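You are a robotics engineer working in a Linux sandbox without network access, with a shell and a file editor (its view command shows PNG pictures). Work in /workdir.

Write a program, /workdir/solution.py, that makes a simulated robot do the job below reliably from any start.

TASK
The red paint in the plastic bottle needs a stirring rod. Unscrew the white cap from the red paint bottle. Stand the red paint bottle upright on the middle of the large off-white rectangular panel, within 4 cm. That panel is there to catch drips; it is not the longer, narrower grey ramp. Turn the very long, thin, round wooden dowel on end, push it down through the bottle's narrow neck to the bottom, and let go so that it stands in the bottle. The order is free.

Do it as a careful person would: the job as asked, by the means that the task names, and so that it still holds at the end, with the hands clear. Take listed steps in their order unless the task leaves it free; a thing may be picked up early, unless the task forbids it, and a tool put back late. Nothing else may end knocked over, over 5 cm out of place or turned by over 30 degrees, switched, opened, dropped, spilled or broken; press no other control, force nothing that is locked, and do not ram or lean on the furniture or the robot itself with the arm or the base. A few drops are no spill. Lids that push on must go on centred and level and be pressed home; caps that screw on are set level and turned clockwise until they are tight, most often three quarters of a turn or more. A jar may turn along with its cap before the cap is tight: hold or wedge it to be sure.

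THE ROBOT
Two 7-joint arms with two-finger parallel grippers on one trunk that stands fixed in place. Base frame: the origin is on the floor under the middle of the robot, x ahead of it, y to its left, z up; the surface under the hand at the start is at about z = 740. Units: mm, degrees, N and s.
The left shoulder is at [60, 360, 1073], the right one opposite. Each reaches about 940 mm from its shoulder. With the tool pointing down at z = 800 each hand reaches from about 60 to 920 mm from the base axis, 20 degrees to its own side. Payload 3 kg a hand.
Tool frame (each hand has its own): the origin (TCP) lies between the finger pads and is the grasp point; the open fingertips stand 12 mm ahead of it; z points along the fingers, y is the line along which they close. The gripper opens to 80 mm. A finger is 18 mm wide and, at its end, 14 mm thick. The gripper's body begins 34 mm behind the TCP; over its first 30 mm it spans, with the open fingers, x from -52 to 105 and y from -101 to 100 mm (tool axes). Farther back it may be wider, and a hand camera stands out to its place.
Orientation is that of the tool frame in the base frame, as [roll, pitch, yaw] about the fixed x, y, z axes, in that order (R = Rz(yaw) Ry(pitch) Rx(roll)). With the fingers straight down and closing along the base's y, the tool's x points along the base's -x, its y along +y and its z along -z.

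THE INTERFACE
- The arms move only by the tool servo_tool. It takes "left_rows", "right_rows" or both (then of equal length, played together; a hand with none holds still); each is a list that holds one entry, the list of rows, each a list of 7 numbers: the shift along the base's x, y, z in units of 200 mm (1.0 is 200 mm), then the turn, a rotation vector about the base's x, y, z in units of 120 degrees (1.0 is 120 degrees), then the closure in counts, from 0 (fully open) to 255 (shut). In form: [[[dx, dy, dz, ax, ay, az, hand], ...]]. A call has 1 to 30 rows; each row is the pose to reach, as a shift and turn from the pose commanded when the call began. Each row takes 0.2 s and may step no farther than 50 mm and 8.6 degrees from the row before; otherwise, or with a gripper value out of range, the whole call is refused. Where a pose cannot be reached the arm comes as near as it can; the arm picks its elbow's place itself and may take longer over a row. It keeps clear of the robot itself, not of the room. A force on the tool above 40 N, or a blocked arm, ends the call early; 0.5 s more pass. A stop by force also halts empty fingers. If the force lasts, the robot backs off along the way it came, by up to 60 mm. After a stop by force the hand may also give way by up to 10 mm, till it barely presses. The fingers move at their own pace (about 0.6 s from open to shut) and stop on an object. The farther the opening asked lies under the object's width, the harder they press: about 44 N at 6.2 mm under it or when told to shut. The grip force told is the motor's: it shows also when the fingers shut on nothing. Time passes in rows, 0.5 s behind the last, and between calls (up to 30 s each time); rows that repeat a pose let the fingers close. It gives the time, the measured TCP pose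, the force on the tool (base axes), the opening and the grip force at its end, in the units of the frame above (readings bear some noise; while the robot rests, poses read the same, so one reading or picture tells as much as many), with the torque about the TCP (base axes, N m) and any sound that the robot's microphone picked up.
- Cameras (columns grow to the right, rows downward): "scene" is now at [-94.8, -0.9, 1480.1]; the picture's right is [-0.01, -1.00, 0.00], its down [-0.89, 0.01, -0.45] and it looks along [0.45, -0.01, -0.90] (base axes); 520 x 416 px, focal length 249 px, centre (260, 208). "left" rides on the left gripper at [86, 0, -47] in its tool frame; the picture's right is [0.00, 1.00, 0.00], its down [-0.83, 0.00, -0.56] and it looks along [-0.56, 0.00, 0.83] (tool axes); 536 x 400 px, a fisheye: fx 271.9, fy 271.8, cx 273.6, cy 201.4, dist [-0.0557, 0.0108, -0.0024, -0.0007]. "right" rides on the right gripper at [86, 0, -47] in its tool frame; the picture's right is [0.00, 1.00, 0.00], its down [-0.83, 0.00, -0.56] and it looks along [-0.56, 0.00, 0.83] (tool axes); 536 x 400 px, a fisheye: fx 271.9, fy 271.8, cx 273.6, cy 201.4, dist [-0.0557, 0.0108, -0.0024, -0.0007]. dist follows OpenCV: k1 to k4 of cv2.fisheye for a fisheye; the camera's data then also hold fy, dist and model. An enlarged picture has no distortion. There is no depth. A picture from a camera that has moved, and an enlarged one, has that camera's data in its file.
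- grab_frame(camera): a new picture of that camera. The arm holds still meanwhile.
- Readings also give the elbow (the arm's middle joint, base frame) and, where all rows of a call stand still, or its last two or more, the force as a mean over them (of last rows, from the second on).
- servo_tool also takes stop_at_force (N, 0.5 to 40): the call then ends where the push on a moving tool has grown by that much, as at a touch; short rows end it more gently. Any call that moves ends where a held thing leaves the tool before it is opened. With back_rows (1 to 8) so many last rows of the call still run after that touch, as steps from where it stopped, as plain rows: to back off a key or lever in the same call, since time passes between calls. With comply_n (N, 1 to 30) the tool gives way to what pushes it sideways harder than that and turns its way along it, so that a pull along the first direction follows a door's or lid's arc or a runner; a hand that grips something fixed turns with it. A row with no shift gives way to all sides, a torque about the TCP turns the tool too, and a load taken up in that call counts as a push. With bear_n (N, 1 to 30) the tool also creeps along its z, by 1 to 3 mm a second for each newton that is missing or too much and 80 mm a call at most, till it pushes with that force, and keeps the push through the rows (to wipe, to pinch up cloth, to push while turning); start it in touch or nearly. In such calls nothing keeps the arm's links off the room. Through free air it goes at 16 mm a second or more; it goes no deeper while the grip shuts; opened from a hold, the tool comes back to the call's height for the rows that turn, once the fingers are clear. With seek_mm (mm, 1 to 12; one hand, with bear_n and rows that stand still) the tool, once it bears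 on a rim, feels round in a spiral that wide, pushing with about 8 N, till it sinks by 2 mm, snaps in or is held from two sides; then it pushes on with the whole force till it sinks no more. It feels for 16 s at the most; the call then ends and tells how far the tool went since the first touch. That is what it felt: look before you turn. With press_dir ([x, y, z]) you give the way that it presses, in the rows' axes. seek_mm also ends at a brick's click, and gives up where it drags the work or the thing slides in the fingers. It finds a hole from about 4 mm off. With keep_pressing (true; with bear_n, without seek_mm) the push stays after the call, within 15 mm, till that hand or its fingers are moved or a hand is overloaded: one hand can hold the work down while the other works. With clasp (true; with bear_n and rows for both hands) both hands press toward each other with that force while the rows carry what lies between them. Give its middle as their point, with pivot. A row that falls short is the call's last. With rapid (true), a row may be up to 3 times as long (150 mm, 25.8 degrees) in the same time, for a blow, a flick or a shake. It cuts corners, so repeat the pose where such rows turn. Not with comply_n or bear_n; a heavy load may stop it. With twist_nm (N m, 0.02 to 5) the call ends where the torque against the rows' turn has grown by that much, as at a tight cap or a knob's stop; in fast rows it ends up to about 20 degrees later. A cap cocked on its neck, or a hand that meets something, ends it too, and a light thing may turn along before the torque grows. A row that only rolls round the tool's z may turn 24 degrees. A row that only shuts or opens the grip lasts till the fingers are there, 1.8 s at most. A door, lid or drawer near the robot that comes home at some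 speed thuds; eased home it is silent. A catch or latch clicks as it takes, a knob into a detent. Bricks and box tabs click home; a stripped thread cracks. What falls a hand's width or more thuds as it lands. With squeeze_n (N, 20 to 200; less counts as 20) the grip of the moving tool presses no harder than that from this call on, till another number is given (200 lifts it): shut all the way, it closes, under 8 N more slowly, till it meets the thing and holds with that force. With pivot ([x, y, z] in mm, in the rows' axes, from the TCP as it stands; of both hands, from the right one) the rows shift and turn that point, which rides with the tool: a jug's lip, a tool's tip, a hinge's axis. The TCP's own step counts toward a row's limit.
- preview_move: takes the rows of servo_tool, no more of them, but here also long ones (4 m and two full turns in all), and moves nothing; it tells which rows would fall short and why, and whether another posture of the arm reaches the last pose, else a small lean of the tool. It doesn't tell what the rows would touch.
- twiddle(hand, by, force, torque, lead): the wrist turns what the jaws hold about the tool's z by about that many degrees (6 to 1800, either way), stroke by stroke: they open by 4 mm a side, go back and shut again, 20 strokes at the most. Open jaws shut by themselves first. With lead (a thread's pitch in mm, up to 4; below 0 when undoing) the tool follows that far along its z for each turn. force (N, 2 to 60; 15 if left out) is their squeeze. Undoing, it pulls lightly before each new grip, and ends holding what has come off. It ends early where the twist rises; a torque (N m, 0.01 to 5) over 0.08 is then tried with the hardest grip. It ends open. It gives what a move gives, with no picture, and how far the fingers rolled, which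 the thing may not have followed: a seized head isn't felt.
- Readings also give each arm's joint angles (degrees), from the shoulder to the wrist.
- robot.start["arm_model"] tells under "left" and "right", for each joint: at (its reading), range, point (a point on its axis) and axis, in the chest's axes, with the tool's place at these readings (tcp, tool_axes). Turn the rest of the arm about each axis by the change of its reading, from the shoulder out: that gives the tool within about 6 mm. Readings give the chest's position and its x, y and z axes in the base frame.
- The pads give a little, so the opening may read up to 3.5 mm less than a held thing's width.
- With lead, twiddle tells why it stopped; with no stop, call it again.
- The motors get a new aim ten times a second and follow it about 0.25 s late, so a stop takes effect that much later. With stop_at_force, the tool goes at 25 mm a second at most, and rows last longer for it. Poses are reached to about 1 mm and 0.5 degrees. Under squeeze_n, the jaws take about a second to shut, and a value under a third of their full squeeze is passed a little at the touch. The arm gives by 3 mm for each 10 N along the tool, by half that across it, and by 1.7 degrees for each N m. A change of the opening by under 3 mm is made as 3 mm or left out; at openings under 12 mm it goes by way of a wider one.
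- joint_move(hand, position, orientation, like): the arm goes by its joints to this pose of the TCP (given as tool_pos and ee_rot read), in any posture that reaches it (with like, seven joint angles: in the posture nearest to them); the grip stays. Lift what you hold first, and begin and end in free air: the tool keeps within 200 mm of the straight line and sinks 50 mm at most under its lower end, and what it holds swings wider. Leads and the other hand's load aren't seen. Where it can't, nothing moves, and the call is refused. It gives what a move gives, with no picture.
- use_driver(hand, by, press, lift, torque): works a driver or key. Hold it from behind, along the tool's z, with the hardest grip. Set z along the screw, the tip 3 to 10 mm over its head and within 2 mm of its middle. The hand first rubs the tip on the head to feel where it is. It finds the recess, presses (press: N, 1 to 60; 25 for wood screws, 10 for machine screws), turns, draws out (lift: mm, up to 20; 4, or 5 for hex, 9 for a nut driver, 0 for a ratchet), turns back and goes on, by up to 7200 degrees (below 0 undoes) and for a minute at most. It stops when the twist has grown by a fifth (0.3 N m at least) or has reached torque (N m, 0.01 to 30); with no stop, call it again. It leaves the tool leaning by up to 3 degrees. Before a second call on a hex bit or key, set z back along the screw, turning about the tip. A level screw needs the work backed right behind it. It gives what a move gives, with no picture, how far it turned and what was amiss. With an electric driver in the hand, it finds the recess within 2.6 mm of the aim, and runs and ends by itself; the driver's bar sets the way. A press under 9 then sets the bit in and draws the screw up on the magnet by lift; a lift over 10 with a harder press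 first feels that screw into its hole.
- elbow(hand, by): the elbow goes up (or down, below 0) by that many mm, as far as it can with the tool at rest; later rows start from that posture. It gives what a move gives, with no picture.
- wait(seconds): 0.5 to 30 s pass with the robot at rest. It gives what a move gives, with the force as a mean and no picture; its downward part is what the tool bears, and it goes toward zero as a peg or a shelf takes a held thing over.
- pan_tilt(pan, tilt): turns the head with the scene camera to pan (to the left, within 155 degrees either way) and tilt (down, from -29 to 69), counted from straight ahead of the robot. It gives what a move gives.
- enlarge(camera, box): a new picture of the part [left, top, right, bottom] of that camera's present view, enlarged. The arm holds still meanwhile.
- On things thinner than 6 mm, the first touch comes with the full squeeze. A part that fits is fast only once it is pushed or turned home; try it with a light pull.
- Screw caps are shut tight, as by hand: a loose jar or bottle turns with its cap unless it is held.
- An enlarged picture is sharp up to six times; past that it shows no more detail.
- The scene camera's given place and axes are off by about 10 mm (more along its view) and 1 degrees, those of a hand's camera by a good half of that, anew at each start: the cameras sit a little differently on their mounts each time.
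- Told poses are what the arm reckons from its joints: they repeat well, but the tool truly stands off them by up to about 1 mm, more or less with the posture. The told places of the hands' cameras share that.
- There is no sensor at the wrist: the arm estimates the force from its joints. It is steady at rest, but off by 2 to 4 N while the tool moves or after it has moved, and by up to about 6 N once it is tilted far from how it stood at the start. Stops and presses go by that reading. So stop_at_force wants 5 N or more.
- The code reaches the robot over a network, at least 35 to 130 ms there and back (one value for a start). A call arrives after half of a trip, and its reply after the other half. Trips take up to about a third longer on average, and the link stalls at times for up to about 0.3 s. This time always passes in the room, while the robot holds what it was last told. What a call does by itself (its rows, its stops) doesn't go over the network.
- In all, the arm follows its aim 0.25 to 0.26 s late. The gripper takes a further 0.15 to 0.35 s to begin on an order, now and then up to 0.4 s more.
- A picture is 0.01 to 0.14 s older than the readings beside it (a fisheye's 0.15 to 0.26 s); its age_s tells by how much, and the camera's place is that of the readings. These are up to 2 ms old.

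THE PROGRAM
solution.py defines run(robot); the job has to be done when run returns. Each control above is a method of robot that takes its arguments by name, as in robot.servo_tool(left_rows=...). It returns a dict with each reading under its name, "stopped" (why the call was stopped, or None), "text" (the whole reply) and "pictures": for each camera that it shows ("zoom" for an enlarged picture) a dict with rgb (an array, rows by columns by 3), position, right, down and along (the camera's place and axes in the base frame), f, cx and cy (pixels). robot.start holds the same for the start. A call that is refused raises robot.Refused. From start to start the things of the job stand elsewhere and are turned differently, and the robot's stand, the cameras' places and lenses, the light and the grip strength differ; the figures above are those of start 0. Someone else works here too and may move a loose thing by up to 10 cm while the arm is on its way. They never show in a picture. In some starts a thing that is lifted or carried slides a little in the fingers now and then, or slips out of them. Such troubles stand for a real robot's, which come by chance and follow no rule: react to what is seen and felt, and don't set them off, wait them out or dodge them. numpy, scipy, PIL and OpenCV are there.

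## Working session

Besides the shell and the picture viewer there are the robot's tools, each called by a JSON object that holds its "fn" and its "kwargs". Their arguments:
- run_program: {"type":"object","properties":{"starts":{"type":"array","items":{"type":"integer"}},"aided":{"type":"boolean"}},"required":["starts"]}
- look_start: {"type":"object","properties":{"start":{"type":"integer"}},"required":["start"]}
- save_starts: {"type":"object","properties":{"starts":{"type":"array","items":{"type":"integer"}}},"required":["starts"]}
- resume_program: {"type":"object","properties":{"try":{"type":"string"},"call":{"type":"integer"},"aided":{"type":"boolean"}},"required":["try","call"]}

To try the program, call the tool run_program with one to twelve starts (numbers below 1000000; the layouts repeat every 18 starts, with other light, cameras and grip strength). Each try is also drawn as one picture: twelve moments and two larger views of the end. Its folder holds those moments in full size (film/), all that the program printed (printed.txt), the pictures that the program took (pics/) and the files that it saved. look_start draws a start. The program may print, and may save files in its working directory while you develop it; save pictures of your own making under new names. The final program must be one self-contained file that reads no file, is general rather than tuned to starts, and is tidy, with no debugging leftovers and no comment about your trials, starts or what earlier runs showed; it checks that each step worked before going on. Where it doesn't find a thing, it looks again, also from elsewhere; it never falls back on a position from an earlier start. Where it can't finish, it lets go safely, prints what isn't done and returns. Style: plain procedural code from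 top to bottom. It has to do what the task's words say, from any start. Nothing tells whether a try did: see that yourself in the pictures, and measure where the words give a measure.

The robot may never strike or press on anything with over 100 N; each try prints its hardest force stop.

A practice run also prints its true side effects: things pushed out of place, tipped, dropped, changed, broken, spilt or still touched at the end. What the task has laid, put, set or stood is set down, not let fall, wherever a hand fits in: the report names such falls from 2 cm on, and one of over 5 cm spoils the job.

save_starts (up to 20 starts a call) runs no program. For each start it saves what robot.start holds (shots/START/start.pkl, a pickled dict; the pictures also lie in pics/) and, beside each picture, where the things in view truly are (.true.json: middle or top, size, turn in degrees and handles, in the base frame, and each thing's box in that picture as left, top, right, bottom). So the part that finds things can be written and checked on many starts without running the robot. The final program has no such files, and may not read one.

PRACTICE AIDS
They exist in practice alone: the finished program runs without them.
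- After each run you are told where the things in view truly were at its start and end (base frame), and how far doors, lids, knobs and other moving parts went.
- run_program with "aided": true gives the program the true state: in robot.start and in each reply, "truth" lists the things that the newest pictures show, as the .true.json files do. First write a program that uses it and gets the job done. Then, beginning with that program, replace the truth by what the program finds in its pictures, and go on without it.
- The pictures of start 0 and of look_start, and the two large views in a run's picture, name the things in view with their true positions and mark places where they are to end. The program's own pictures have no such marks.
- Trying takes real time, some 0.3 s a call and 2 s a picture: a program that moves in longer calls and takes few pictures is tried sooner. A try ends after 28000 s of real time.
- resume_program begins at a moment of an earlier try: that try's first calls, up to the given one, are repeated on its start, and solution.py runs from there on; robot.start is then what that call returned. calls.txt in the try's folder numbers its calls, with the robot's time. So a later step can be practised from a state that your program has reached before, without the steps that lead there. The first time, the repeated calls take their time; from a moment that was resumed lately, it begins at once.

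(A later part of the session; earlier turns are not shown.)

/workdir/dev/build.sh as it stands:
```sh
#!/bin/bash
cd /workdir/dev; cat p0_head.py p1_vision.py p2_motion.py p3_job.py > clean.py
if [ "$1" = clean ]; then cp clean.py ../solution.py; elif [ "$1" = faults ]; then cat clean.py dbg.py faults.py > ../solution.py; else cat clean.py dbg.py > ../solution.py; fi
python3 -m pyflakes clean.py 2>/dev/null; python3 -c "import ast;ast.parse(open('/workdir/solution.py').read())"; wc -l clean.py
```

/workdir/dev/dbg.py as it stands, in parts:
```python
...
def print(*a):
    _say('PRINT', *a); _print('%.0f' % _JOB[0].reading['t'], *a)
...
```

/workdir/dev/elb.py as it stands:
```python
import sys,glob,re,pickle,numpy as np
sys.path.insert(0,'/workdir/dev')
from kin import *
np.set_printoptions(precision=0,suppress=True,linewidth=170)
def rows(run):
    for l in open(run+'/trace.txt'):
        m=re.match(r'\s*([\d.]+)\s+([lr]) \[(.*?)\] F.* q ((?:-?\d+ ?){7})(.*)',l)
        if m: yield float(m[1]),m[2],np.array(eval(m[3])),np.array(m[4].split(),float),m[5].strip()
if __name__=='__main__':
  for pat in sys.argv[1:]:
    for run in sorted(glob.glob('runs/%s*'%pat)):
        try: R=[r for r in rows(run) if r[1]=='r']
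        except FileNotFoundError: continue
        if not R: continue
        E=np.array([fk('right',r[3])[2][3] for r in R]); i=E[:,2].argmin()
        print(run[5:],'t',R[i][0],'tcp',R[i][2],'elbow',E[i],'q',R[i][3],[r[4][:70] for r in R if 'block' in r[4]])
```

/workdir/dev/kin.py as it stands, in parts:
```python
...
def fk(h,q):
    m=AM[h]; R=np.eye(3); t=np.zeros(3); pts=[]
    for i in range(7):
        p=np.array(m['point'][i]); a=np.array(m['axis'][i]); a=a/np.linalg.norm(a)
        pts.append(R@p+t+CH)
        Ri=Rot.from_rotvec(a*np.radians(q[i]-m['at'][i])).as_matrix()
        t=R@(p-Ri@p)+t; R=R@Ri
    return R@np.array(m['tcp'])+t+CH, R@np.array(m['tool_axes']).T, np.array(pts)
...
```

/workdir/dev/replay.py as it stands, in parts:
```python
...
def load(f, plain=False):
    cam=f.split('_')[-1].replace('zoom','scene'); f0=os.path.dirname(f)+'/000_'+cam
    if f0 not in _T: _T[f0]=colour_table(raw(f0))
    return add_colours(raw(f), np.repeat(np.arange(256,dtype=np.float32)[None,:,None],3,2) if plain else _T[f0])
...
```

{"fn": "run_program", "kwargs": {"starts": [824,825,826,827,828,829,830,831,832,833,834,835]}}

```text
start 824: the program ran to its end; ended at 262 s after 168 calls; force stops 0; side effects: none; picture: runs/074_start824/film.png
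truly, at the start (base frame, mm): red paint bottle middle [540.0, 173.0, 806.0], turned 45.0 degrees; spare floor panel middle [508.0, 571.0, 744.0], turned 123.0 degrees; wooden dowel middle [450.0, -172.0, 742.0], turned -30.0 degrees; lid middle [540.0, 173.0, 862.0], turned 45.0 degrees; spare wheel middle [670.0, -195.0, 751.0], turned -90.0 degrees; model timber middle [735.0, -88.0, 747.0], turned -85.0 degrees; model timber middle [750.0, -110.0, 747.0], turned -86.0 degrees; model skip middle [680.0, 55.0, 763.0], turned 0.0 degrees; model timber middle [760.0, -25.0, 747.0], turned -104.0 degrees; model pallet middle [775.0, -205.0, 745.0], turned -99.0 degrees; cup of nuts middle [805.0, 65.0, 770.0], turned -90.0 degrees; green battery middle [680.0, -300.0, 750.0], turned -86.0 degrees; blue model drum middle [895.0, -100.0, 771.0], turned -90.0 degrees; blue model drum middle [908.0, -58.0, 771.0], turned -20.0 degrees
truly, at the end (base frame, mm): red paint bottle middle [505.0, 566.0, 814.0], turned 45.0 degrees; spare floor panel middle [508.0, 571.0, 744.0], turned 123.0 degrees; wooden dowel middle [504.0, 572.0, 892.0], turned -177.0 degrees; lid middle [434.0, -64.0, 754.0], turned -70.0 degrees; model skip middle [680.0, 55.0, 763.0], turned 0.0 degrees; spare wheel middle [670.0, -195.0, 751.0], turned -90.0 degrees; model timber middle [735.0, -88.0, 747.0], turned -85.0 degrees; model timber middle [750.0, -110.0, 747.0], turned -86.0 degrees; model timber middle [760.0, -25.0, 747.0], turned -104.0 degrees
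truly, parts that move: near cab door turns from 0 (shut) to 80 (open) degrees: 0 at the start, 0 to 0 on the way, 0 at the end; far cab door turns from 0 (shut) to 80 (open) degrees: 0 at the start, 0 to 0 on the way, 0 at the end; truck front wheels turns from 0 (shut) to 360 (open) degrees: -0 at the start, -0 to -0 on the way, -0 at the end; drill switch turns from 0 (shut) to 24 (open) degrees: -0 at the start, -0 to -0 on the way, -0 at the end
262 The open bottle stands on the panel with the dowel in it.
arm contacts: ['elbow call at 154 -> [81.2, -384.8, 1398.0]']

start 825: the program ran to its end; ended at 276 s after 174 calls; force stops 0; side effects: none; picture: runs/074_start825/film.png
truly, at the start (base frame, mm): red paint bottle middle [630.0, -131.0, 806.0], turned 89.0 degrees; spare floor panel middle [464.0, 434.0, 744.0], turned -109.0 degrees; wooden dowel middle [500.0, -272.0, 742.0], turned -30.0 degrees; far cab door middle [599.0, -595.0, 899.0], turned to 0.0 degrees (shut 0.0, open 80.0); lid middle [630.0, -131.0, 862.0], turned 89.0 degrees; near cab door middle [425.0, -595.0, 899.0], turned to 0.0 degrees (shut 0.0, open 80.0); model skip middle [730.0, -45.0, 763.0], turned 0.0 degrees; model truck middle [512.0, -807.0, 885.0], turned -90.0 degrees; yellow duster middle [823.0, 106.0, 740.0], its own corners [[723.0, 210.0, 741.0], [717.0, 12.0, 741.0], [916.0, 6.0, 742.0], [922.0, 203.0, 741.0]], 100% lying open; paint brush middle [814.0, 241.0, 745.0], turned 5.0 degrees
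truly, at the end (base frame, mm): red paint bottle middle [476.0, 436.0, 814.0], turned 89.0 degrees; spare floor panel middle [464.0, 434.0, 744.0], turned -109.0 degrees; wooden dowel middle [475.0, 442.0, 892.0], turned -179.0 degrees; lid middle [478.0, -72.0, 754.0], turned -27.0 degrees; model skip middle [730.0, -45.0, 763.0], turned 0.0 degrees
truly, parts that move: far cab door turns from 0 (shut) to 80 (open) degrees: 0 at the start, 0 to 0 on the way, 0 at the end; near cab door turns from 0 (shut) to 80 (open) degrees: 0 at the start, 0 to 0 on the way, 0 at the end; truck front wheels turns from 0 (shut) to 360 (open) degrees: -0 at the start, -0 to -0 on the way, -0 at the end
148 Setback: the dowel is not where it was.
276 The open bottle stands on the panel with the dowel in it.
arm contacts: ['elbow call at 178 -> [84.0, -439.9, 1388.9]']

start 826: the program ran to its end; ended at 246 s after 151 calls; force stops 0; side effects: none; picture: runs/074_start826/film.png
truly, at the start (base frame, mm): red paint bottle middle [441.0, 38.0, 806.0], turned 60.0 degrees; spare floor panel middle [475.0, 386.0, 744.0], turned -82.0 degrees; wooden dowel middle [450.0, -222.0, 742.0], turned -30.0 degrees; lid middle [441.0, 38.0, 862.0], turned 60.0 degrees; spare wheel middle [670.0, -245.0, 751.0], turned -90.0 degrees; model timber middle [735.0, -138.0, 747.0], turned -85.0 degrees; model timber middle [750.0, -160.0, 747.0], turned -86.0 degrees; model skip middle [680.0, 5.0, 763.0], turned 0.0 degrees; model timber middle [760.0, -75.0, 747.0], turned -104.0 degrees; model pallet middle [775.0, -255.0, 745.0], turned -99.0 degrees; green battery middle [680.0, -350.0, 750.0], turned -86.0 degrees
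truly, at the end (base frame, mm): red paint bottle middle [468.0, 378.0, 814.0], turned 59.0 degrees; spare floor panel middle [475.0, 386.0, 744.0], turned -82.0 degrees; wooden dowel middle [468.0, 385.0, 892.0], turned 179.0 degrees; lid middle [457.0, -71.0, 754.0], turned -58.0 degrees; model skip middle [680.0, 5.0, 763.0], turned 0.0 degrees; spare wheel middle [670.0, -245.0, 751.0], turned -90.0 degrees; model timber middle [735.0, -138.0, 747.0], turned -85.0 degrees; model timber middle [760.0, -75.0, 747.0], turned -104.0 degrees
truly, parts that move: near cab door turns from 0 (shut) to 80 (open) degrees: 0 at the start, 0 to 0 on the way, 0 at the end; far cab door turns from 0 (shut) to 80 (open) degrees: 0 at the start, 0 to 0 on the way, 0 at the end; truck front wheels turns from 0 (shut) to 360 (open) degrees: -0 at the start, -0 to -0 on the way, -0 at the end
245 The open bottle stands on the panel with the dowel in it.
arm contacts: ['elbow call at 150 -> [72.9, -434.1, 1391.0]']

start 827: the program ran to its end; ended at 240 s after 152 calls; force stops 0; side effects: none; picture: runs/074_start827/film.png
truly, at the start (base frame, mm): red paint bottle middle [582.0, 156.0, 806.0], turned -97.0 degrees; spare floor panel middle [410.0, 251.0, 744.0], turned -82.0 degrees; wooden dowel middle [450.0, -172.0, 742.0], turned -30.0 degrees; lid middle [582.0, 156.0, 862.0], turned -97.0 degrees; spare wheel middle [670.0, -195.0, 751.0], turned -90.0 degrees; green battery middle [680.0, -300.0, 750.0], turned -86.0 degrees; model timber middle [735.0, -88.0, 747.0], turned -85.0 degrees; model timber middle [750.0, -110.0, 747.0], turned -86.0 degrees; model pallet middle [775.0, -205.0, 745.0], turned -99.0 degrees; far cab door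 middle [549.0, -495.0, 899.0], turned to 0.0 degrees (shut 0.0, open 80.0); model timber middle [760.0, -25.0, 747.0], turned -104.0 degrees; model skip middle [680.0, 55.0, 763.0], turned 0.0 degrees; model pallet middle [795.0, -325.0, 745.0], turned -69.0 degrees; blue model drum middle [895.0, -100.0, 771.0], turned -90.0 degrees; paint brush middle [764.0, 341.0, 745.0], turned 5.0 degrees; cup of nuts middle [805.0, 65.0, 770.0], turned -90.0 degrees
truly, at the end (base frame, mm): red paint bottle middle [400.0, 255.0, 814.0], turned -99.0 degrees; spare floor panel middle [410.0, 251.0, 744.0], turned -82.0 degrees; wooden dowel middle [394.0, 255.0, 892.0], turned -179.0 degrees; lid middle [428.0, -70.0, 754.0], turned 147.0 degrees; model skip middle [680.0, 55.0, 763.0], turned 0.0 degrees; spare wheel middle [670.0, -195.0, 751.0], turned -90.0 degrees; model timber middle [735.0, -88.0, 747.0], turned -85.0 degrees; model timber middle [750.0, -110.0, 747.0], turned -86.0 degrees; model timber middle [760.0, -25.0, 747.0], turned -104.0 degrees
truly, parts that move: far cab door turns from 0 (shut) to 80 (open) degrees: 0 at the start, 0 to 0 on the way, 0 at the end; near cab door turns from 0 (shut) to 80 (open) degrees: 0 at the start, 0 to 0 on the way, 0 at the end; truck front wheels turns from 0 (shut) to 360 (open) degrees: -0 at the start, -0 to -0 on the way, -0 at the end
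240 The open bottle stands on the panel with the dowel in it.
arm contacts: ['elbow call at 154 -> [88.0, -404.0, 1395.0]']

start 828: the program ran to its end; ended at 252 s after 153 calls; force stops 0; side effects: none; picture: runs/074_start828/film.png
truly, at the start (base frame, mm): red paint bottle middle [396.0, 56.0, 806.0], turned -92.0 degrees; spare floor panel middle [472.0, 371.0, 744.0], turned -19.0 degrees; wooden dowel middle [450.0, -222.0, 742.0], turned -30.0 degrees; lid middle [396.0, 56.0, 862.0], turned -92.0 degrees
truly, at the end (base frame, mm): red paint bottle middle [474.0, 372.0, 814.0], turned -92.0 degrees; spare floor panel middle [472.0, 371.0, 744.0], turned -19.0 degrees; wooden dowel middle [476.0, 378.0, 892.0], turned 176.0 degrees; lid middle [460.0, -71.0, 754.0], turned 151.0 degrees; model skip middle [680.0, 5.0, 763.0], turned 0.0 degrees; spare wheel middle [670.0, -245.0, 751.0], turned -90.0 degrees; model timber middle [735.0, -138.0, 747.0], turned -85.0 degrees; model timber middle [760.0, -75.0, 747.0], turned -104.0 degrees; model timber middle [750.0, -160.0, 747.0], turned -86.0 degrees
truly, parts that move: near cab door turns from 0 (shut) to 80 (open) degrees: 0 at the start, 0 to 0 on the way, 0 at the end; far cab door turns from 0 (shut) to 80 (open) degrees: 0 at the start, 0 to 0 on the way, 0 at the end; truck front wheels turns from 0 (shut) to 360 (open) degrees: -0 at the start, -0 to -0 on the way, -0 at the end
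251 The open bottle stands on the panel with the dowel in it.
arm contacts: ['elbow call at 155 -> [76.0, -433.0, 1391.0]']

start 829: the program ran to its end; ended at 258 s after 165 calls; force stops 0; side effects: none; picture: runs/074_start829/film.png
truly, at the start (base frame, mm): red paint bottle middle [334.0, -14.0, 806.0], turned 152.0 degrees; spare floor panel middle [465.0, 433.0, 744.0], turned -65.0 degrees; wooden dowel middle [400.0, -222.0, 742.0], turned -30.0 degrees; lid middle [334.0, -14.0, 862.0], turned 152.0 degrees; spare wheel middle [620.0, -245.0, 751.0], turned -90.0 degrees; model timber middle [685.0, -138.0, 747.0], turned -85.0 degrees; model timber middle [700.0, -160.0, 747.0], turned -86.0 degrees; model skip middle [630.0, 5.0, 763.0], turned 0.0 degrees; model timber middle [710.0, -75.0, 747.0], turned -104.0 degrees; model pallet middle [725.0, -255.0, 745.0], turned -99.0 degrees; green battery middle [630.0, -350.0, 750.0], turned -86.0 degrees; cup of nuts middle [755.0, 15.0, 770.0], turned -90.0 degrees; paint brush middle [714.0, 291.0, 745.0], turned 5.0 degrees; blue model drum middle [845.0, -150.0, 771.0], turned -90.0 degrees; paint stirrer middle [741.0, 334.0, 744.0], turned -10.0 degrees; yellow duster middle [723.0, 156.0, 740.0], its own corners [[623.0, 260.0, 741.0], [617.0, 62.0, 741.0], [816.0, 56.0, 742.0], [822.0, 253.0, 741.0]], 100% lying open
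truly, at the end (base frame, mm): red paint bottle middle [454.0, 434.0, 814.0], turned 155.0 degrees; spare floor panel middle [465.0, 433.0, 744.0], turned -65.0 degrees; wooden dowel middle [454.0, 441.0, 892.0], turned -179.0 degrees; lid middle [410.0, -57.0, 754.0], turned 38.0 degrees; model skip middle [630.0, 5.0, 763.0], turned 0.0 degrees; model timber middle [685.0, -138.0, 747.0], turned -85.0 degrees; model timber middle [710.0, -75.0, 747.0], turned -104.0 degrees; spare wheel middle [620.0, -245.0, 751.0], turned -90.0 degrees; model timber middle [700.0, -160.0, 747.0], turned -86.0 degrees; cup of nuts middle [755.0, 15.0, 770.0], turned -90.0 degrees
truly, parts that move: near cab door turns from 0 (shut) to 80 (open) degrees: 0 at the start, 0 to 0 on the way, 0 at the end; far cab door turns from 0 (shut) to 80 (open) degrees: 0 at the start, 0 to 0 on the way, 0 at the end; truck front wheels turns from 0 (shut) to 360 (open) degrees: -0 at the start, -0 to -0 on the way, -0 at the end; drill switch turns from 0 (shut) to 24 (open) degrees: -0 at the start, -0 to -0 on the way, -0 at the end
258 The open bottle stands on the panel with the dowel in it.
arm contacts: []

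start 830: the program ran to its end; ended at 231 s after 137 calls; force stops 0; side effects: none; picture: runs/074_start830/film.png
truly, at the start (base frame, mm): red paint bottle middle [481.0, 37.0, 806.0], turned -3.0 degrees; spare floor panel middle [492.0, 364.0, 744.0], turned -66.0 degrees; wooden dowel middle [450.0, -222.0, 742.0], turned -30.0 degrees; lid middle [481.0, 37.0, 862.0], turned -3.0 degrees; far cab door middle [549.0, -545.0, 899.0], turned to 0.0 degrees (shut 0.0, open 80.0)
truly, at the end (base frame, mm): red paint bottle middle [490.0, 371.0, 814.0], turned -3.0 degrees; spare floor panel middle [492.0, 364.0, 744.0], turned -66.0 degrees; wooden dowel middle [491.0, 364.0, 892.0], turned -177.0 degrees; lid middle [454.0, -73.0, 754.0], turned -117.0 degrees; model skip middle [680.0, 5.0, 763.0], turned 0.0 degrees; spare wheel middle [670.0, -245.0, 751.0], turned -90.0 degrees; model timber middle [735.0, -138.0, 747.0], turned -85.0 degrees; model timber middle [760.0, -75.0, 747.0], turned -104.0 degrees; model timber middle [750.0, -160.0, 747.0], turned -86.0 degrees
truly, parts that move: far cab door turns from 0 (shut) to 80 (open) degrees: 0 at the start, 0 to 0 on the way, 0 at the end; near cab door turns from 0 (shut) to 80 (open) degrees: 0 at the start, 0 to 0 on the way, 0 at the end; truck front wheels turns from 0 (shut) to 360 (open) degrees: -0 at the start, -0 to -0 on the way, -0 at the end
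230 The open bottle stands on the panel with the dowel in it.
arm contacts: ['elbow call at 132 -> [63.1, -395.2, 1397.9]']

start 831: the program ran to its end; ended at 273 s after 167 calls; force stops 0; side effects: none; picture: runs/074_start831/film.png
truly, at the start (base frame, mm): red paint bottle middle [401.0, 151.0, 806.0], turned 121.0 degrees; spare floor panel middle [465.0, 431.0, 744.0], turned -24.0 degrees; wooden dowel middle [450.0, -172.0, 742.0], turned -30.0 degrees; lid middle [401.0, 151.0, 862.0], turned 121.0 degrees
truly, at the end (base frame, mm): red paint bottle middle [456.0, 429.0, 814.0], turned 124.0 degrees; spare floor panel middle [465.0, 431.0, 744.0], turned -24.0 degrees; wooden dowel middle [457.0, 435.0, 892.0], turned 179.0 degrees; lid middle [436.0, -64.0, 754.0], turned 7.0 degrees; model skip middle [680.0, 55.0, 763.0], turned 0.0 degrees; spare wheel middle [670.0, -195.0, 751.0], turned -90.0 degrees; model timber middle [735.0, -88.0, 747.0], turned -85.0 degrees; model timber middle [750.0, -110.0, 747.0], turned -86.0 degrees; model timber middle [760.0, -25.0, 747.0], turned -104.0 degrees
truly, parts that move: near cab door turns from 0 (shut) to 80 (open) degrees: 0 at the start, 0 to 0 on the way, 0 at the end; far cab door turns from 0 (shut) to 80 (open) degrees: 0 at the start, 0 to 0 on the way, 0 at the end; truck front wheels turns from 0 (shut) to 360 (open) degrees: -0 at the start, -0 to -0 on the way, -0 at the end
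273 The open bottle stands on the panel with the dowel in it.
arm contacts: ['elbow call at 160 -> [86.9, -398.1, 1396.2]']

start 832: the program ran to its end; ended at 238 s after 151 calls; force stops 0; side effects: none; picture: runs/074_start832/film.png
truly, at the start (base frame, mm): red paint bottle middle [567.0, -95.0, 806.0], turned 23.0 degrees; spare floor panel middle [435.0, 119.0, 744.0], turned -74.0 degrees; wooden dowel middle [450.0, -272.0, 742.0], turned -30.0 degrees; far cab door middle [549.0, -595.0, 899.0], turned to 0.0 degrees (shut 0.0, open 80.0); near cab door middle [375.0, -595.0, 899.0], turned to 0.0 degrees (shut 0.0, open 80.0); lid middle [567.0, -95.0, 862.0], turned 23.0 degrees; model truck middle [462.0, -807.0, 885.0], turned -90.0 degrees; green battery middle [680.0, -400.0, 750.0], turned -86.0 degrees; spare wheel middle [670.0, -295.0, 751.0], turned -90.0 degrees; truck front wheels middle [462.0, -615.0, 783.0], turned to -0.0 degrees (shut 0.0, open 360.0)
truly, at the end (base frame, mm): red paint bottle middle [440.0, 120.0, 814.0], turned 23.0 degrees; spare floor panel middle [435.0, 119.0, 744.0], turned -74.0 degrees; wooden dowel middle [434.0, 120.0, 892.0], turned 179.0 degrees; lid middle [440.0, -171.0, 754.0], turned -93.0 degrees; model skip middle [680.0, -45.0, 763.0], turned 0.0 degrees; spare wheel middle [670.0, -295.0, 751.0], turned -90.0 degrees; model timber middle [735.0, -188.0, 747.0], turned -85.0 degrees; model timber middle [750.0, -210.0, 747.0], turned -86.0 degrees; model timber middle [760.0, -125.0, 747.0], turned -104.0 degrees
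truly, parts that move: far cab door turns from 0 (shut) to 80 (open) degrees: 0 at the start, 0 to 0 on the way, 0 at the end; near cab door turns from 0 (shut) to 80 (open) degrees: 0 at the start, 0 to 0 on the way, 0 at the end; truck front wheels turns from 0 (shut) to 360 (open) degrees: -0 at the start, -0 to -0 on the way, -0 at the end
238 The open bottle stands on the panel with the dowel in it.
arm contacts: ['elbow call at 152 -> [55.3, -440.9, 1389.0]', 'elbow call at 164 -> [136.2, -386.0, 1389.9]']

start 833: the program ran to its end; ended at 238 s after 151 calls; force stops 0; side effects: none; picture: runs/074_start833/film.png
truly, at the start (base frame, mm): red paint bottle middle [412.0, 50.0, 806.0], turned 3.0 degrees; spare floor panel middle [476.0, 311.0, 744.0], turned 21.0 degrees; wooden dowel middle [450.0, -222.0, 742.0], turned -30.0 degrees; lid middle [412.0, 50.0, 862.0], turned 3.0 degrees; model skip middle [680.0, 5.0, 763.0], turned 0.0 degrees; spare wheel middle [670.0, -245.0, 751.0], turned -90.0 degrees; model timber middle [735.0, -138.0, 747.0], turned -85.0 degrees
truly, at the end (base frame, mm): red paint bottle middle [470.0, 313.0, 814.0], turned 3.0 degrees; spare floor panel middle [476.0, 311.0, 744.0], turned 21.0 degrees; wooden dowel middle [470.0, 320.0, 892.0], turned -180.0 degrees; lid middle [454.0, -65.0, 754.0], turned -112.0 degrees; model skip middle [680.0, 5.0, 763.0], turned 0.0 degrees; spare wheel middle [670.0, -245.0, 751.0], turned -90.0 degrees; model timber middle [735.0, -138.0, 747.0], turned -85.0 degrees; model timber middle [760.0, -75.0, 747.0], turned -104.0 degrees; model timber middle [750.0, -160.0, 747.0], turned -86.0 degrees
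truly, parts that move: near cab door turns from 0 (shut) to 80 (open) degrees: 0 at the start, 0 to 0 on the way, 0 at the end; far cab door turns from 0 (shut) to 80 (open) degrees: 0 at the start, 0 to 0 on the way, 0 at the end; truck front wheels turns from 0 (shut) to 360 (open) degrees: -0 at the start, -0 to -0 on the way, -0 at the end
238 The open bottle stands on the panel with the dowel in it.
arm contacts: ['elbow call at 149 -> [75.1, -439.9, 1389.0]']

start 834: the program ran to its end; ended at 254 s after 159 calls; force stops 0; side effects: none; picture: runs/074_start834/film.png
truly, at the start (base frame, mm): red paint bottle middle [568.0, 34.0, 806.0], turned -50.0 degrees; spare floor panel middle [455.0, 440.0, 744.0], turned 146.0 degrees; wooden dowel middle [450.0, -272.0, 742.0], turned -30.0 degrees; lid middle [568.0, 34.0, 862.0], turned -50.0 degrees; spare wheel middle [670.0, -295.0, 751.0], turned -90.0 degrees; model timber middle [735.0, -188.0, 747.0], turned -85.0 degrees; model timber middle [750.0, -210.0, 747.0], turned -86.0 degrees; model skip middle [680.0, -45.0, 763.0], turned 0.0 degrees; model timber middle [760.0, -125.0, 747.0], turned -104.0 degrees; green battery middle [680.0, -400.0, 750.0], turned -86.0 degrees; model pallet middle [775.0, -305.0, 745.0], turned -99.0 degrees; far cab door middle [549.0, -595.0, 899.0], turned to 0.0 degrees (shut 0.0, open 80.0); paint brush middle [764.0, 241.0, 745.0], turned 5.0 degrees; cup of nuts middle [805.0, -35.0, 770.0], turned -90.0 degrees
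truly, at the end (base frame, mm): red paint bottle middle [460.0, 446.0, 814.0], turned -48.0 degrees; spare floor panel middle [455.0, 440.0, 744.0], turned 146.0 degrees; wooden dowel middle [461.0, 440.0, 892.0], turned -178.0 degrees; lid middle [459.0, -72.0, 754.0], turned -164.0 degrees; model skip middle [680.0, -45.0, 763.0], turned 0.0 degrees; model timber middle [735.0, -188.0, 747.0], turned -85.0 degrees; model timber middle [760.0, -125.0, 747.0], turned -104.0 degrees
truly, parts that move: far cab door turns from 0 (shut) to 80 (open) degrees: 0 at the start, 0 to 0 on the way, 0 at the end; near cab door turns from 0 (shut) to 80 (open) degrees: 0 at the start, 0 to 0 on the way, 0 at the end; truck front wheels turns from 0 (shut) to 360 (open) degrees: -0 at the start, -0 to -0 on the way, -0 at the end; drill switch turns from 0 (shut) to 24 (open) degrees: -0 at the start, -0 to -0 on the way, -0 at the end
254 The open bottle stands on the panel with the dowel in it.
arm contacts: ['elbow call at 152 -> [56.0, -442.1, 1389.2]']

start 835: the program ran to its end; ended at 287 s after 176 calls; force stops 0; side effects: none; picture: runs/074_start835/film.png
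truly, at the start (base frame, mm): red paint bottle middle [454.0, 20.0, 806.0], turned -114.0 degrees; spare floor panel middle [496.0, 521.0, 744.0], turned -42.0 degrees; wooden dowel middle [500.0, -172.0, 742.0], turned -30.0 degrees; lid middle [454.0, 20.0, 862.0], turned -114.0 degrees; spare wheel middle [720.0, -195.0, 751.0], turned -90.0 degrees; model skip middle [730.0, 55.0, 763.0], turned 0.0 degrees
truly, at the end (base frame, mm): red paint bottle middle [495.0, 521.0, 814.0], turned -110.0 degrees; spare floor panel middle [496.0, 521.0, 744.0], turned -42.0 degrees; wooden dowel middle [502.0, 521.0, 892.0], turned -176.0 degrees; lid middle [479.0, -69.0, 754.0], turned 131.0 degrees; model skip middle [730.0, 55.0, 763.0], turned 0.0 degrees; spare wheel middle [720.0, -195.0, 751.0], turned -90.0 degrees; model timber middle [785.0, -88.0, 747.0], turned -85.0 degrees
truly, parts that move: near cab door turns from 0 (shut) to 80 (open) degrees: 0 at the start, 0 to 0 on the way, 0 at the end; truck front wheels turns from 0 (shut) to 360 (open) degrees: -0 at the start, -0 to -0 on the way, -0 at the end; far cab door turns from 0 (shut) to 80 (open) degrees: 0 at the start, 0 to 0 on the way, 0 at the end
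287 The open bottle stands on the panel with the dowel in it.
arm contacts: []
```

```bash
cd /workdir; python3 - <<'E'
import sys; sys.path.insert(0,'dev')
from elb import *
for run in sorted(glob.glob('runs/074_*')):
    R=[r for r in rows(run) if r[1]=='r']
    i=max(k for k,r in enumerate(R) if abs(r[2][2]-930)<2 and R[k-1][2][2]<790)
    print(run[9:], ' '.join('%d/%d'%tuple(fk('right',r[3])[2][3][1:]) for r in R[i:i+16]))
E
for s in 824 831 833 826; do echo == $s; grep -n "cap_stands ->\|cap_stands  ->" runs/074_start$s/trace.txt | head -1; n=$(grep -n "PIC.*cap_stands" runs/074_start$s/trace.txt | head -1 | cut -d: -f1); sed -n "$((n-17)),$((n+2))p" runs/074_start$s/trace.txt | cut -c1-170; done
```

```text
start824 -497/1361 -352/1393 -325/1390 -415/1384 -408/1385 -416/1384 -427/1339 -422/1383 -430/1382 -311/1388 -215/1356 -157/1310 -153/1305 -153/1305 -153/1305 -153/1305
start825 -524/1354 -366/1393 -316/1388 -353/1389 -362/1391 -348/1389 -234/1346 -353/1389 -363/1390 -297/1383 -227/1356 -178/1315 -176/1312 -176/1312 -174/1312 -174/1312
start826 -519/1355 -366/1394 -331/1391 -426/1382 -419/1383 -426/1382 -444/1325 -446/1376 -452/1374 -373/1380 -403/1344 -414/1299 -413/1295 -413/1295 -413/1295 -413/1295
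start827 -498/1360 -347/1393 -326/1390 -421/1383 -415/1384 -421/1383 -427/1342 -276/1385 -277/1385 -263/1380 -191/1343 -144/1299 -141/1294 -141/1294 -141/1294 -141/1294
start828 -519/1354 -360/1394 -325/1390 -411/1385 -406/1386 -411/1385 -207/1339 -261/1380 -248/1378 -229/1370 -183/1341 -138/1298 -135/1293 -135/1293 -135/1293 -135/1293
start829 -294/1382 -261/1383 -236/1375 -323/1394 -300/1393 -322/1394 -360/1367 -321/1394 -319/1394 -319/1388 -347/1364 -361/1325 -358/1321 -358/1321 -360/1321 -360/1321
start830 -539/1342 -365/1394 -330/1391 -437/1379 -430/1380 -437/1379 -433/1344 -427/1382 -427/1381 -289/1385 -197/1346 -154/1307 -147/1298 -143/1294 -143/1294 -143/1294
start831 -476/1371 -346/1393 -325/1390 -394/1389 -391/1389 -389/1389 -211/1341 -406/1386 -414/1386 -312/1387 -214/1354 -162/1312 -157/1308 -157/1308 -158/1309 -158/1309
start832 -541/1343 -389/1395 -366/1394 -487/1364 -426/1387 -385/1389 -243/1342 -385/1389 -390/1389 -342/1388 -245/1357 -195/1312 -192/1308 -192/1308 -192/1308 -192/1308
start833 -479/1375 -366/1394 -325/1390 -442/1377 -429/1379 -442/1377 -432/1340 -426/1382 -435/1381 -317/1388 -214/1356 -157/1310 -153/1305 -153/1305 -153/1305 -153/1305
start834 -556/1333 -380/1394 -326/1390 -440/1377 -436/1378 -442/1377 -433/1344 -431/1381 -437/1380 -293/1386 -200/1349 -149/1302 -145/1298 -145/1298 -145/1298 -145/1298
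start835 -282/1388 -225/1368 -174/1341 -338/1389 -308/1390 -338/1389 -408/1340 -339/1389 -335/1390 -361/1377 -391/1342 -400/1296 -401/1295 -403/1291 -403/1291 -403/1291
== 824
100: 122.9 cap_stands  -> True < put_cap_down
  96.2   r [479.0, 38.9, 871.5] F[1.8, -0.1, 1.0] gap 41.8 G0.0 q -13 37 55 121 -29 39 -66  
  99.8   r [479.5, 39.0, 871.2] F[3.4, -0.1, -0.7] gap 41.8 G0.0 q 8 23 32 128 -24 21 4  
 100.9   r [479.5, 38.9, 871.2] F[4.2, -0.2, -1.0] gap 29.0 G29.7 q 8 23 32 128 -24 21 4  
 104.4   r [479.9, 38.9, 872.4] F[4.5, 1.4, -1.5] gap 29.0 G30.0 q -13 37 55 121 -28 39 -66  
 105.6   r [479.7, 39.1, 877.3] F[1.8, 0.5, -0.5] gap 29.0 G30.4 q -13 36 55 121 -28 39 -66  
 107.5   r [479.3, 38.8, 909.8] F[1.9, 0.9, 0.1] gap 29.0 G29.9 q -16 33 60 121 -24 42 -67  
 107.5 choose_place  -> [434.5 -66. ] < put_cap_down
 109.7   r [434.8, -66.3, 910.2] F[2.8, -0.5, 1.3] gap 29.0 G30.0 q -47 11 81 146 -4 25 -53  
 111.6   r [433.8, -66.2, 783.1] F[1.4, 0.3, -0.8] gap 29.0 G30.5 q -3 28 32 143 -29 7 -36  
 113.2   r [434.6, -65.8, 769.2] F[2.4, 0.1, -1.4] gap 29.0 G29.7 q 0 30 28 142 -31 6 -35  
 114.9   r [434.4, -66.0, 763.7] F[1.7, 1.2, 1.3] gap 29.0 G29.7 q 0 31 27 141 -31 5 -34  
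 117.4   r [434.2, -66.0, 760.4] F[1.6, 1.5, 2.5] gap 29.0 G29.9 q 1 31 26 141 -32 5 -34 stopped in row 9 (right hand): the force on the tool changed by as much as was as
 118.9   r [434.4, -66.2, 760.3] F[1.4, 1.1, 1.7] gap 29.0 G29.6 q 0 31 27 141 -31 5 -34 stopped in row 5 (right hand): the force on the tool changed by as much as was as
 118.9 touch_down (, right, 761.00) -> -0.70 < put_cap_down
 120.4   r [434.4, -66.1, 760.3] F[1.5, 1.3, 1.4] gap 34.0 G0.0 q 1 31 27 141 -31 5 -34  
 121.6   r [434.4, -66.1, 760.3] F[1.6, 1.2, 1.3] gap 52.9 G0.0 q 1 31 27 141 -31 5 -34  
 122.9   r [434.6, -66.3, 775.8] F[0.0, -0.4, -0.3] gap 52.9 G0.2 q -2 29 30 142 -30 7 -36  
 122.9 PIC 14 cap_stands<w 
 122.9 cap_stands  -> True < put_cap_down
 125.2   r [433.7, -66.2, 914.5] F[1.7, 1.1, 1.5] gap 52.9 G0.0 q -49 10 84 146 -1 25 -55  
== 831
100: 127.6 cap_stands  -> True < put_cap_down
 100.2   r [480.7, 40.4, 871.8] F[0.0, -1.5, 0.1] gap 41.6 G0.2 q -12 36 54 120 -27 38 -67  
 103.8   r [480.2, 40.0, 871.6] F[0.1, -0.9, 0.1] gap 41.6 G0.0 q 10 23 30 129 -23 20 4  
 105.0   r [480.1, 40.2, 871.5] F[-1.0, -0.3, -0.1] gap 28.8 G44.9 q 10 23 30 128 -22 20 3  
 108.7   r [480.4, 40.3, 872.2] F[-0.1, -1.8, -0.6] gap 28.8 G45.1 q -12 36 54 121 -27 38 -67  
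 109.9   r [480.3, 40.0, 877.3] F[0.3, -1.8, -1.8] gap 28.8 G45.6 q -12 35 54 121 -26 38 -67  
 112.0   r [480.4, 40.0, 910.7] F[0.6, -1.5, -0.2] gap 28.8 G45.2 q -15 32 58 121 -23 42 -69  
 112.0 choose_place  -> [435.3 -65.1] < put_cap_down
 114.2   r [435.2, -65.0, 910.0] F[0.4, -1.0, -0.5] gap 28.8 G45.1 q -45 11 79 146 -2 25 -54  
 116.2   r [435.1, -65.2, 783.1] F[0.5, -0.5, -0.6] gap 28.8 G44.6 q -3 28 31 143 -28 7 -37  
 117.8   r [435.7, -64.8, 769.0] F[0.0, -0.7, -0.4] gap 28.8 G44.7 q 0 30 28 142 -29 5 -36  
 119.7   r [436.1, -65.1, 763.4] F[0.2, -0.7, 0.1] gap 28.8 G44.8 q 1 31 27 141 -30 5 -36  
 122.0   r [435.7, -65.2, 760.7] F[0.4, -0.6, 0.4] gap 28.8 G45.2 q 1 31 26 141 -30 4 -36 stopped in row 8 (right hand): the force on the tool changed by as much as was a
 123.7   r [435.5, -65.1, 760.6] F[0.3, -1.3, 0.7] gap 28.8 G45.3 q 1 31 26 141 -29 5 -35 stopped in row 5 (right hand): the force on the tool changed by as much as was a
 123.7 touch_down (, right, 761.00) -> -0.40 < put_cap_down
 124.9   r [435.5, -65.1, 760.6] F[0.6, -0.9, -0.1] gap 33.8 G0.1 q 1 31 26 141 -29 5 -35  
 126.1   r [435.5, -65.1, 760.6] F[0.4, -0.9, -0.1] gap 52.8 G0.2 q 1 31 26 141 -29 5 -35  
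 127.6   r [435.4, -64.5, 776.4] F[0.0, -0.4, -1.3] gap 52.8 G0.1 q -1 29 30 142 -28 7 -36  
 127.6 PIC 14 cap_stands<w 
 127.6 cap_stands  -> True < put_cap_down
 130.0   r [435.4, -64.4, 914.8] F[0.3, -1.4, -0.8] gap 52.8 G0.0 q -46 8 82 146 3 25 -57  
== 833
97: 118.3 cap_stands  -> True < put_cap_down
  91.8   r [478.4, 39.8, 871.3] F[0.3, -0.5, -0.4] gap 42.0 G0.0 q -10 34 51 121 -24 37 -69  
  95.4   r [478.9, 39.7, 870.8] F[-1.5, 1.3, -1.2] gap 42.0 G0.0 q 14 22 27 129 -20 20 2  
  96.5   r [479.2, 39.4, 870.8] F[0.0, 1.0, -1.5] gap 28.7 G41.7 q 14 22 27 129 -20 20 2  
 100.1   r [478.8, 40.1, 872.2] F[-0.3, -2.6, -2.1] gap 28.7 G42.0 q -10 34 52 121 -24 37 -69  
 101.2   r [479.1, 39.7, 877.0] F[-0.1, 0.4, -2.9] gap 28.7 G41.7 q -10 34 52 121 -23 37 -69  
 103.2   r [478.0, 39.9, 909.9] F[-1.3, 0.3, -2.3] gap 28.7 G42.2 q -14 30 56 121 -20 41 -71  
 103.2 choose_place  -> [453.2 -66. ] < put_cap_down
 105.3   r [453.4, -65.0, 909.8] F[-1.2, 0.1, -1.3] gap 28.7 G41.9 q -34 10 67 143 0 25 -57  
 107.3   r [453.7, -65.4, 782.3] F[-0.8, 0.8, -0.5] gap 28.7 G42.0 q -2 29 31 140 -25 9 -40  
 108.8   r [453.1, -65.2, 769.2] F[-0.6, 0.3, -1.0] gap 28.7 G42.1 q 0 31 28 139 -26 7 -40  
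 110.6   r [453.4, -65.3, 763.3] F[-1.2, 1.0, -0.1] gap 28.7 G42.2 q 0 32 27 139 -27 7 -39  
 113.3   r [453.5, -65.2, 760.2] F[-1.2, 0.7, -0.1] gap 28.7 G41.8 q 1 32 26 139 -27 6 -39 stopped in row 11 (right hand): the force on the tool changed by as much as was
 114.8   r [453.5, -65.2, 760.2] F[-1.2, -1.1, 0.1] gap 28.7 G42.1 q 1 32 26 139 -27 6 -39 stopped in row 5 (right hand): the force on the tool changed by as much as was 
 114.8 touch_down (, right, 761.00) -> -0.80 < put_cap_down
 115.8   r [453.5, -65.1, 760.2] F[-1.0, -1.1, -0.5] gap 33.9 G0.0 q 1 32 26 139 -27 6 -39  
 117.0   r [453.5, -65.1, 760.2] F[-0.9, -0.9, -0.6] gap 52.8 G0.1 q 1 32 26 139 -27 6 -39  
 118.3   r [453.6, -65.6, 776.1] F[-2.1, -0.2, -3.1] gap 52.8 G0.1 q -2 30 30 139 -25 9 -40  
 118.3 PIC 13 cap_stands<w 
 118.3 cap_stands  -> True < put_cap_down
 120.6   r [453.4, -65.9, 914.5] F[-0.6, 1.2, -3.1] gap 52.8 G0.0 q -36 9 70 143 2 26 -58  
== 826
94: 119.1 cap_stands  -> True < put_cap_down
  91.2   r [477.1, 38.3, 871.4] F[-0.3, -0.4, 0.6] gap 42.0 G0.1 q -11 35 53 121 -26 37 -67  
  94.8   r [476.9, 38.5, 871.9] F[-0.6, 1.0, 0.8] gap 42.0 G0.1 q 11 22 29 129 -22 20 3  
  96.0   r [476.7, 38.5, 871.2] F[0.2, -0.1, 1.2] gap 28.8 G41.7 q 11 22 29 129 -22 20 3  
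  99.6   r [477.0, 38.5, 872.2] F[1.9, 0.2, 0.4] gap 28.8 G40.6 q -11 35 53 121 -26 38 -67  
 100.8   r [476.6, 38.3, 877.3] F[-0.2, -1.4, -0.6] gap 28.8 G40.9 q -12 34 54 121 -25 38 -67  
 102.8   r [476.5, 38.4, 910.4] F[-0.3, -0.6, -0.6] gap 28.8 G41.1 q -15 31 58 121 -22 41 -69  
 102.8 choose_place  -> [456.5 -71.8] < put_cap_down
 105.0   r [456.3, -71.9, 909.9] F[2.0, 1.2, 1.1] gap 28.8 G41.2 q -38 11 71 144 -1 25 -56  
 107.0   r [456.7, -72.0, 783.0] F[-0.5, 0.3, 2.3] gap 28.8 G40.8 q -4 29 32 140 -27 9 -39  
 108.6   r [456.3, -71.7, 769.3] F[0.8, 0.3, 0.0] gap 28.8 G40.9 q -2 31 29 139 -29 7 -38  
 110.4   r [456.4, -71.9, 763.3] F[0.6, -0.2, 0.5] gap 28.8 G41.3 q -1 32 27 139 -29 7 -38  
 113.2   r [457.0, -71.8, 760.4] F[0.9, -0.6, 1.0] gap 28.8 G41.0 q 0 32 27 139 -29 6 -38 stopped in row 11 (right hand): the force on the tool changed by as much as was 
 114.8   r [457.1, -71.6, 760.4] F[0.4, 1.3, 1.3] gap 28.8 G41.1 q -1 33 28 138 -29 7 -38 stopped in row 5 (right hand): the force on the tool changed by as much as was a
 114.8 touch_down (, right, 761.00) -> -0.60 < put_cap_down
 116.4   r [457.1, -71.6, 760.4] F[0.7, 1.4, 0.6] gap 33.9 G0.1 q -1 33 28 138 -29 7 -38  
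 117.7   r [457.1, -71.6, 760.4] F[0.6, 1.4, 0.6] gap 52.8 G0.1 q -1 33 28 138 -29 7 -38  
 119.1   r [456.3, -71.9, 776.0] F[2.9, 0.0, -0.4] gap 52.8 G0.0 q -3 30 31 140 -28 9 -39  
 119.1 PIC 12 cap_stands<w 
 119.1 cap_stands  -> True < put_cap_down
 121.4   r [456.3, -72.1, 914.4] F[0.0, -0.3, 0.8] gap 52.8 G0.2 q -40 10 73 143 0 26 -57  
```

```bash
cd /workdir; python3 - <<'E'
import pickle,glob,numpy as np
from PIL import Image, ImageDraw
im=Image.new('RGB',(4*400,3*330))
for k,run in enumerate(sorted(glob.glob('runs/074_*'))):
    L=pickle.load(open(run+'/log.pkl','rb'))
    e=[e for e in L if e['tag'].startswith('cap_stands')][0]
    p=Image.fromarray(np.asarray(e['pic']['rgb'])).crop((150,195,400,400)).resize((400,328),Image.LANCZOS); ImageDraw.Draw(p).text((4,4),run[-3:],fill=(255,255,0))
    im.paste(p,((k%4)*400,(k//4)*330))
im.save('/tmp/s.png')
E
```

```text
(no output)
```

View /tmp/s.png

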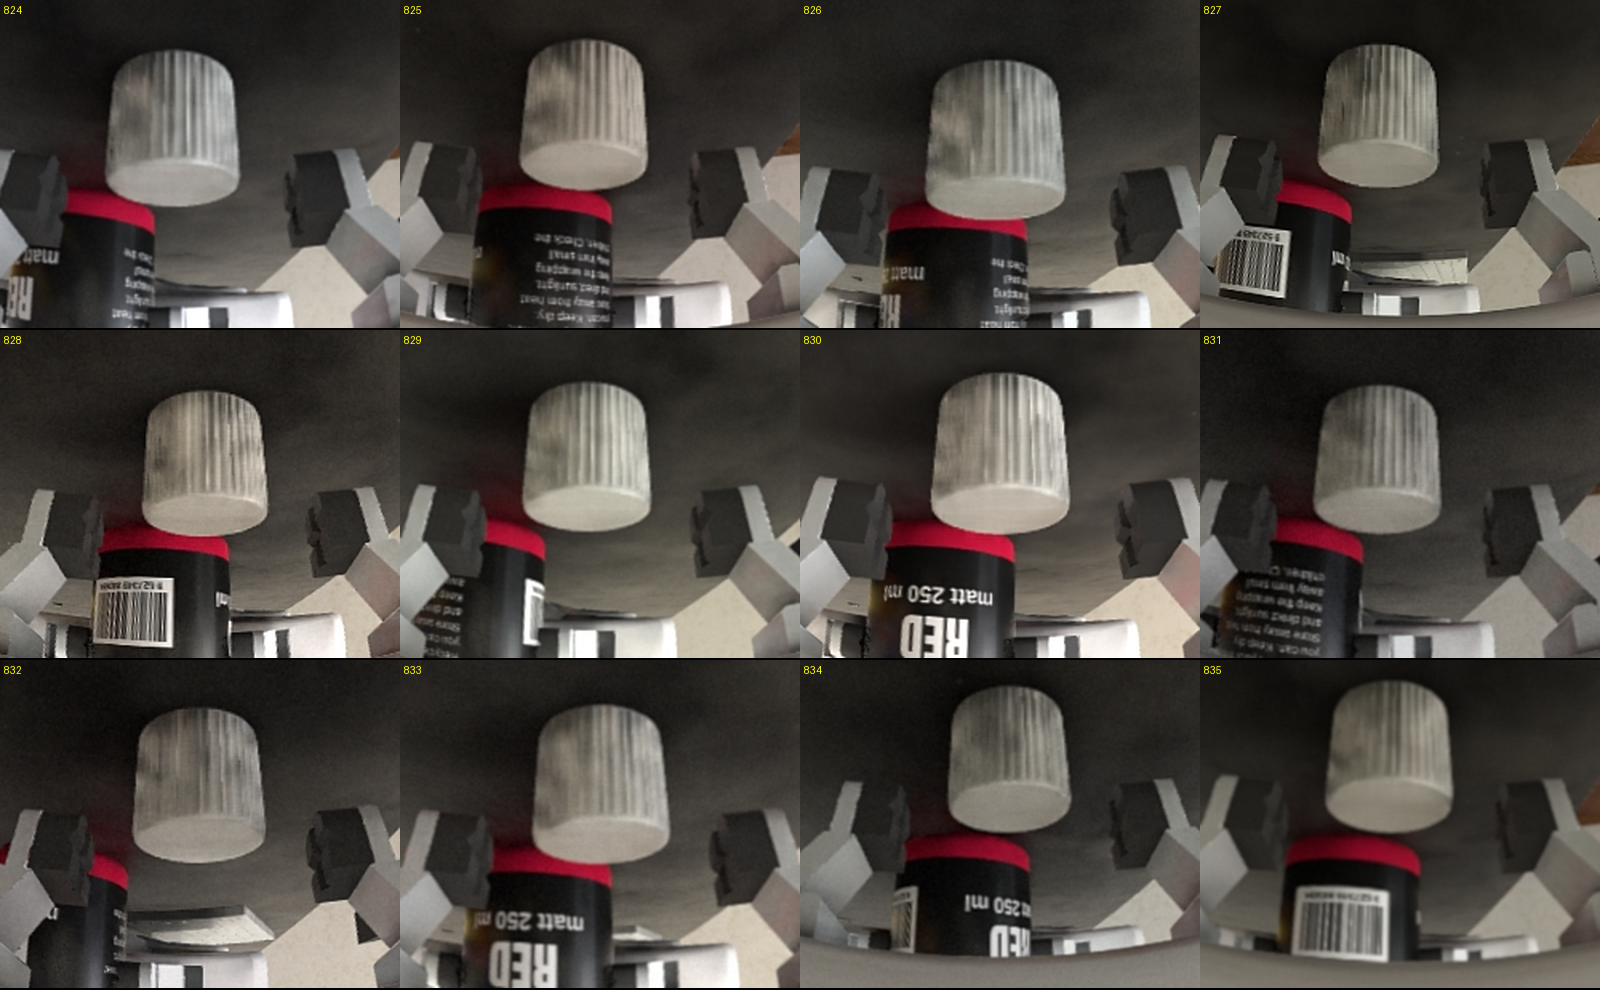

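```bash
cd /workdir; dev/build.sh clean; cmp solution.py dev/final_v10.py && echo same; awk 'length>120' solution.py | wc -l
```

```text
1092 clean.py
same
0
```

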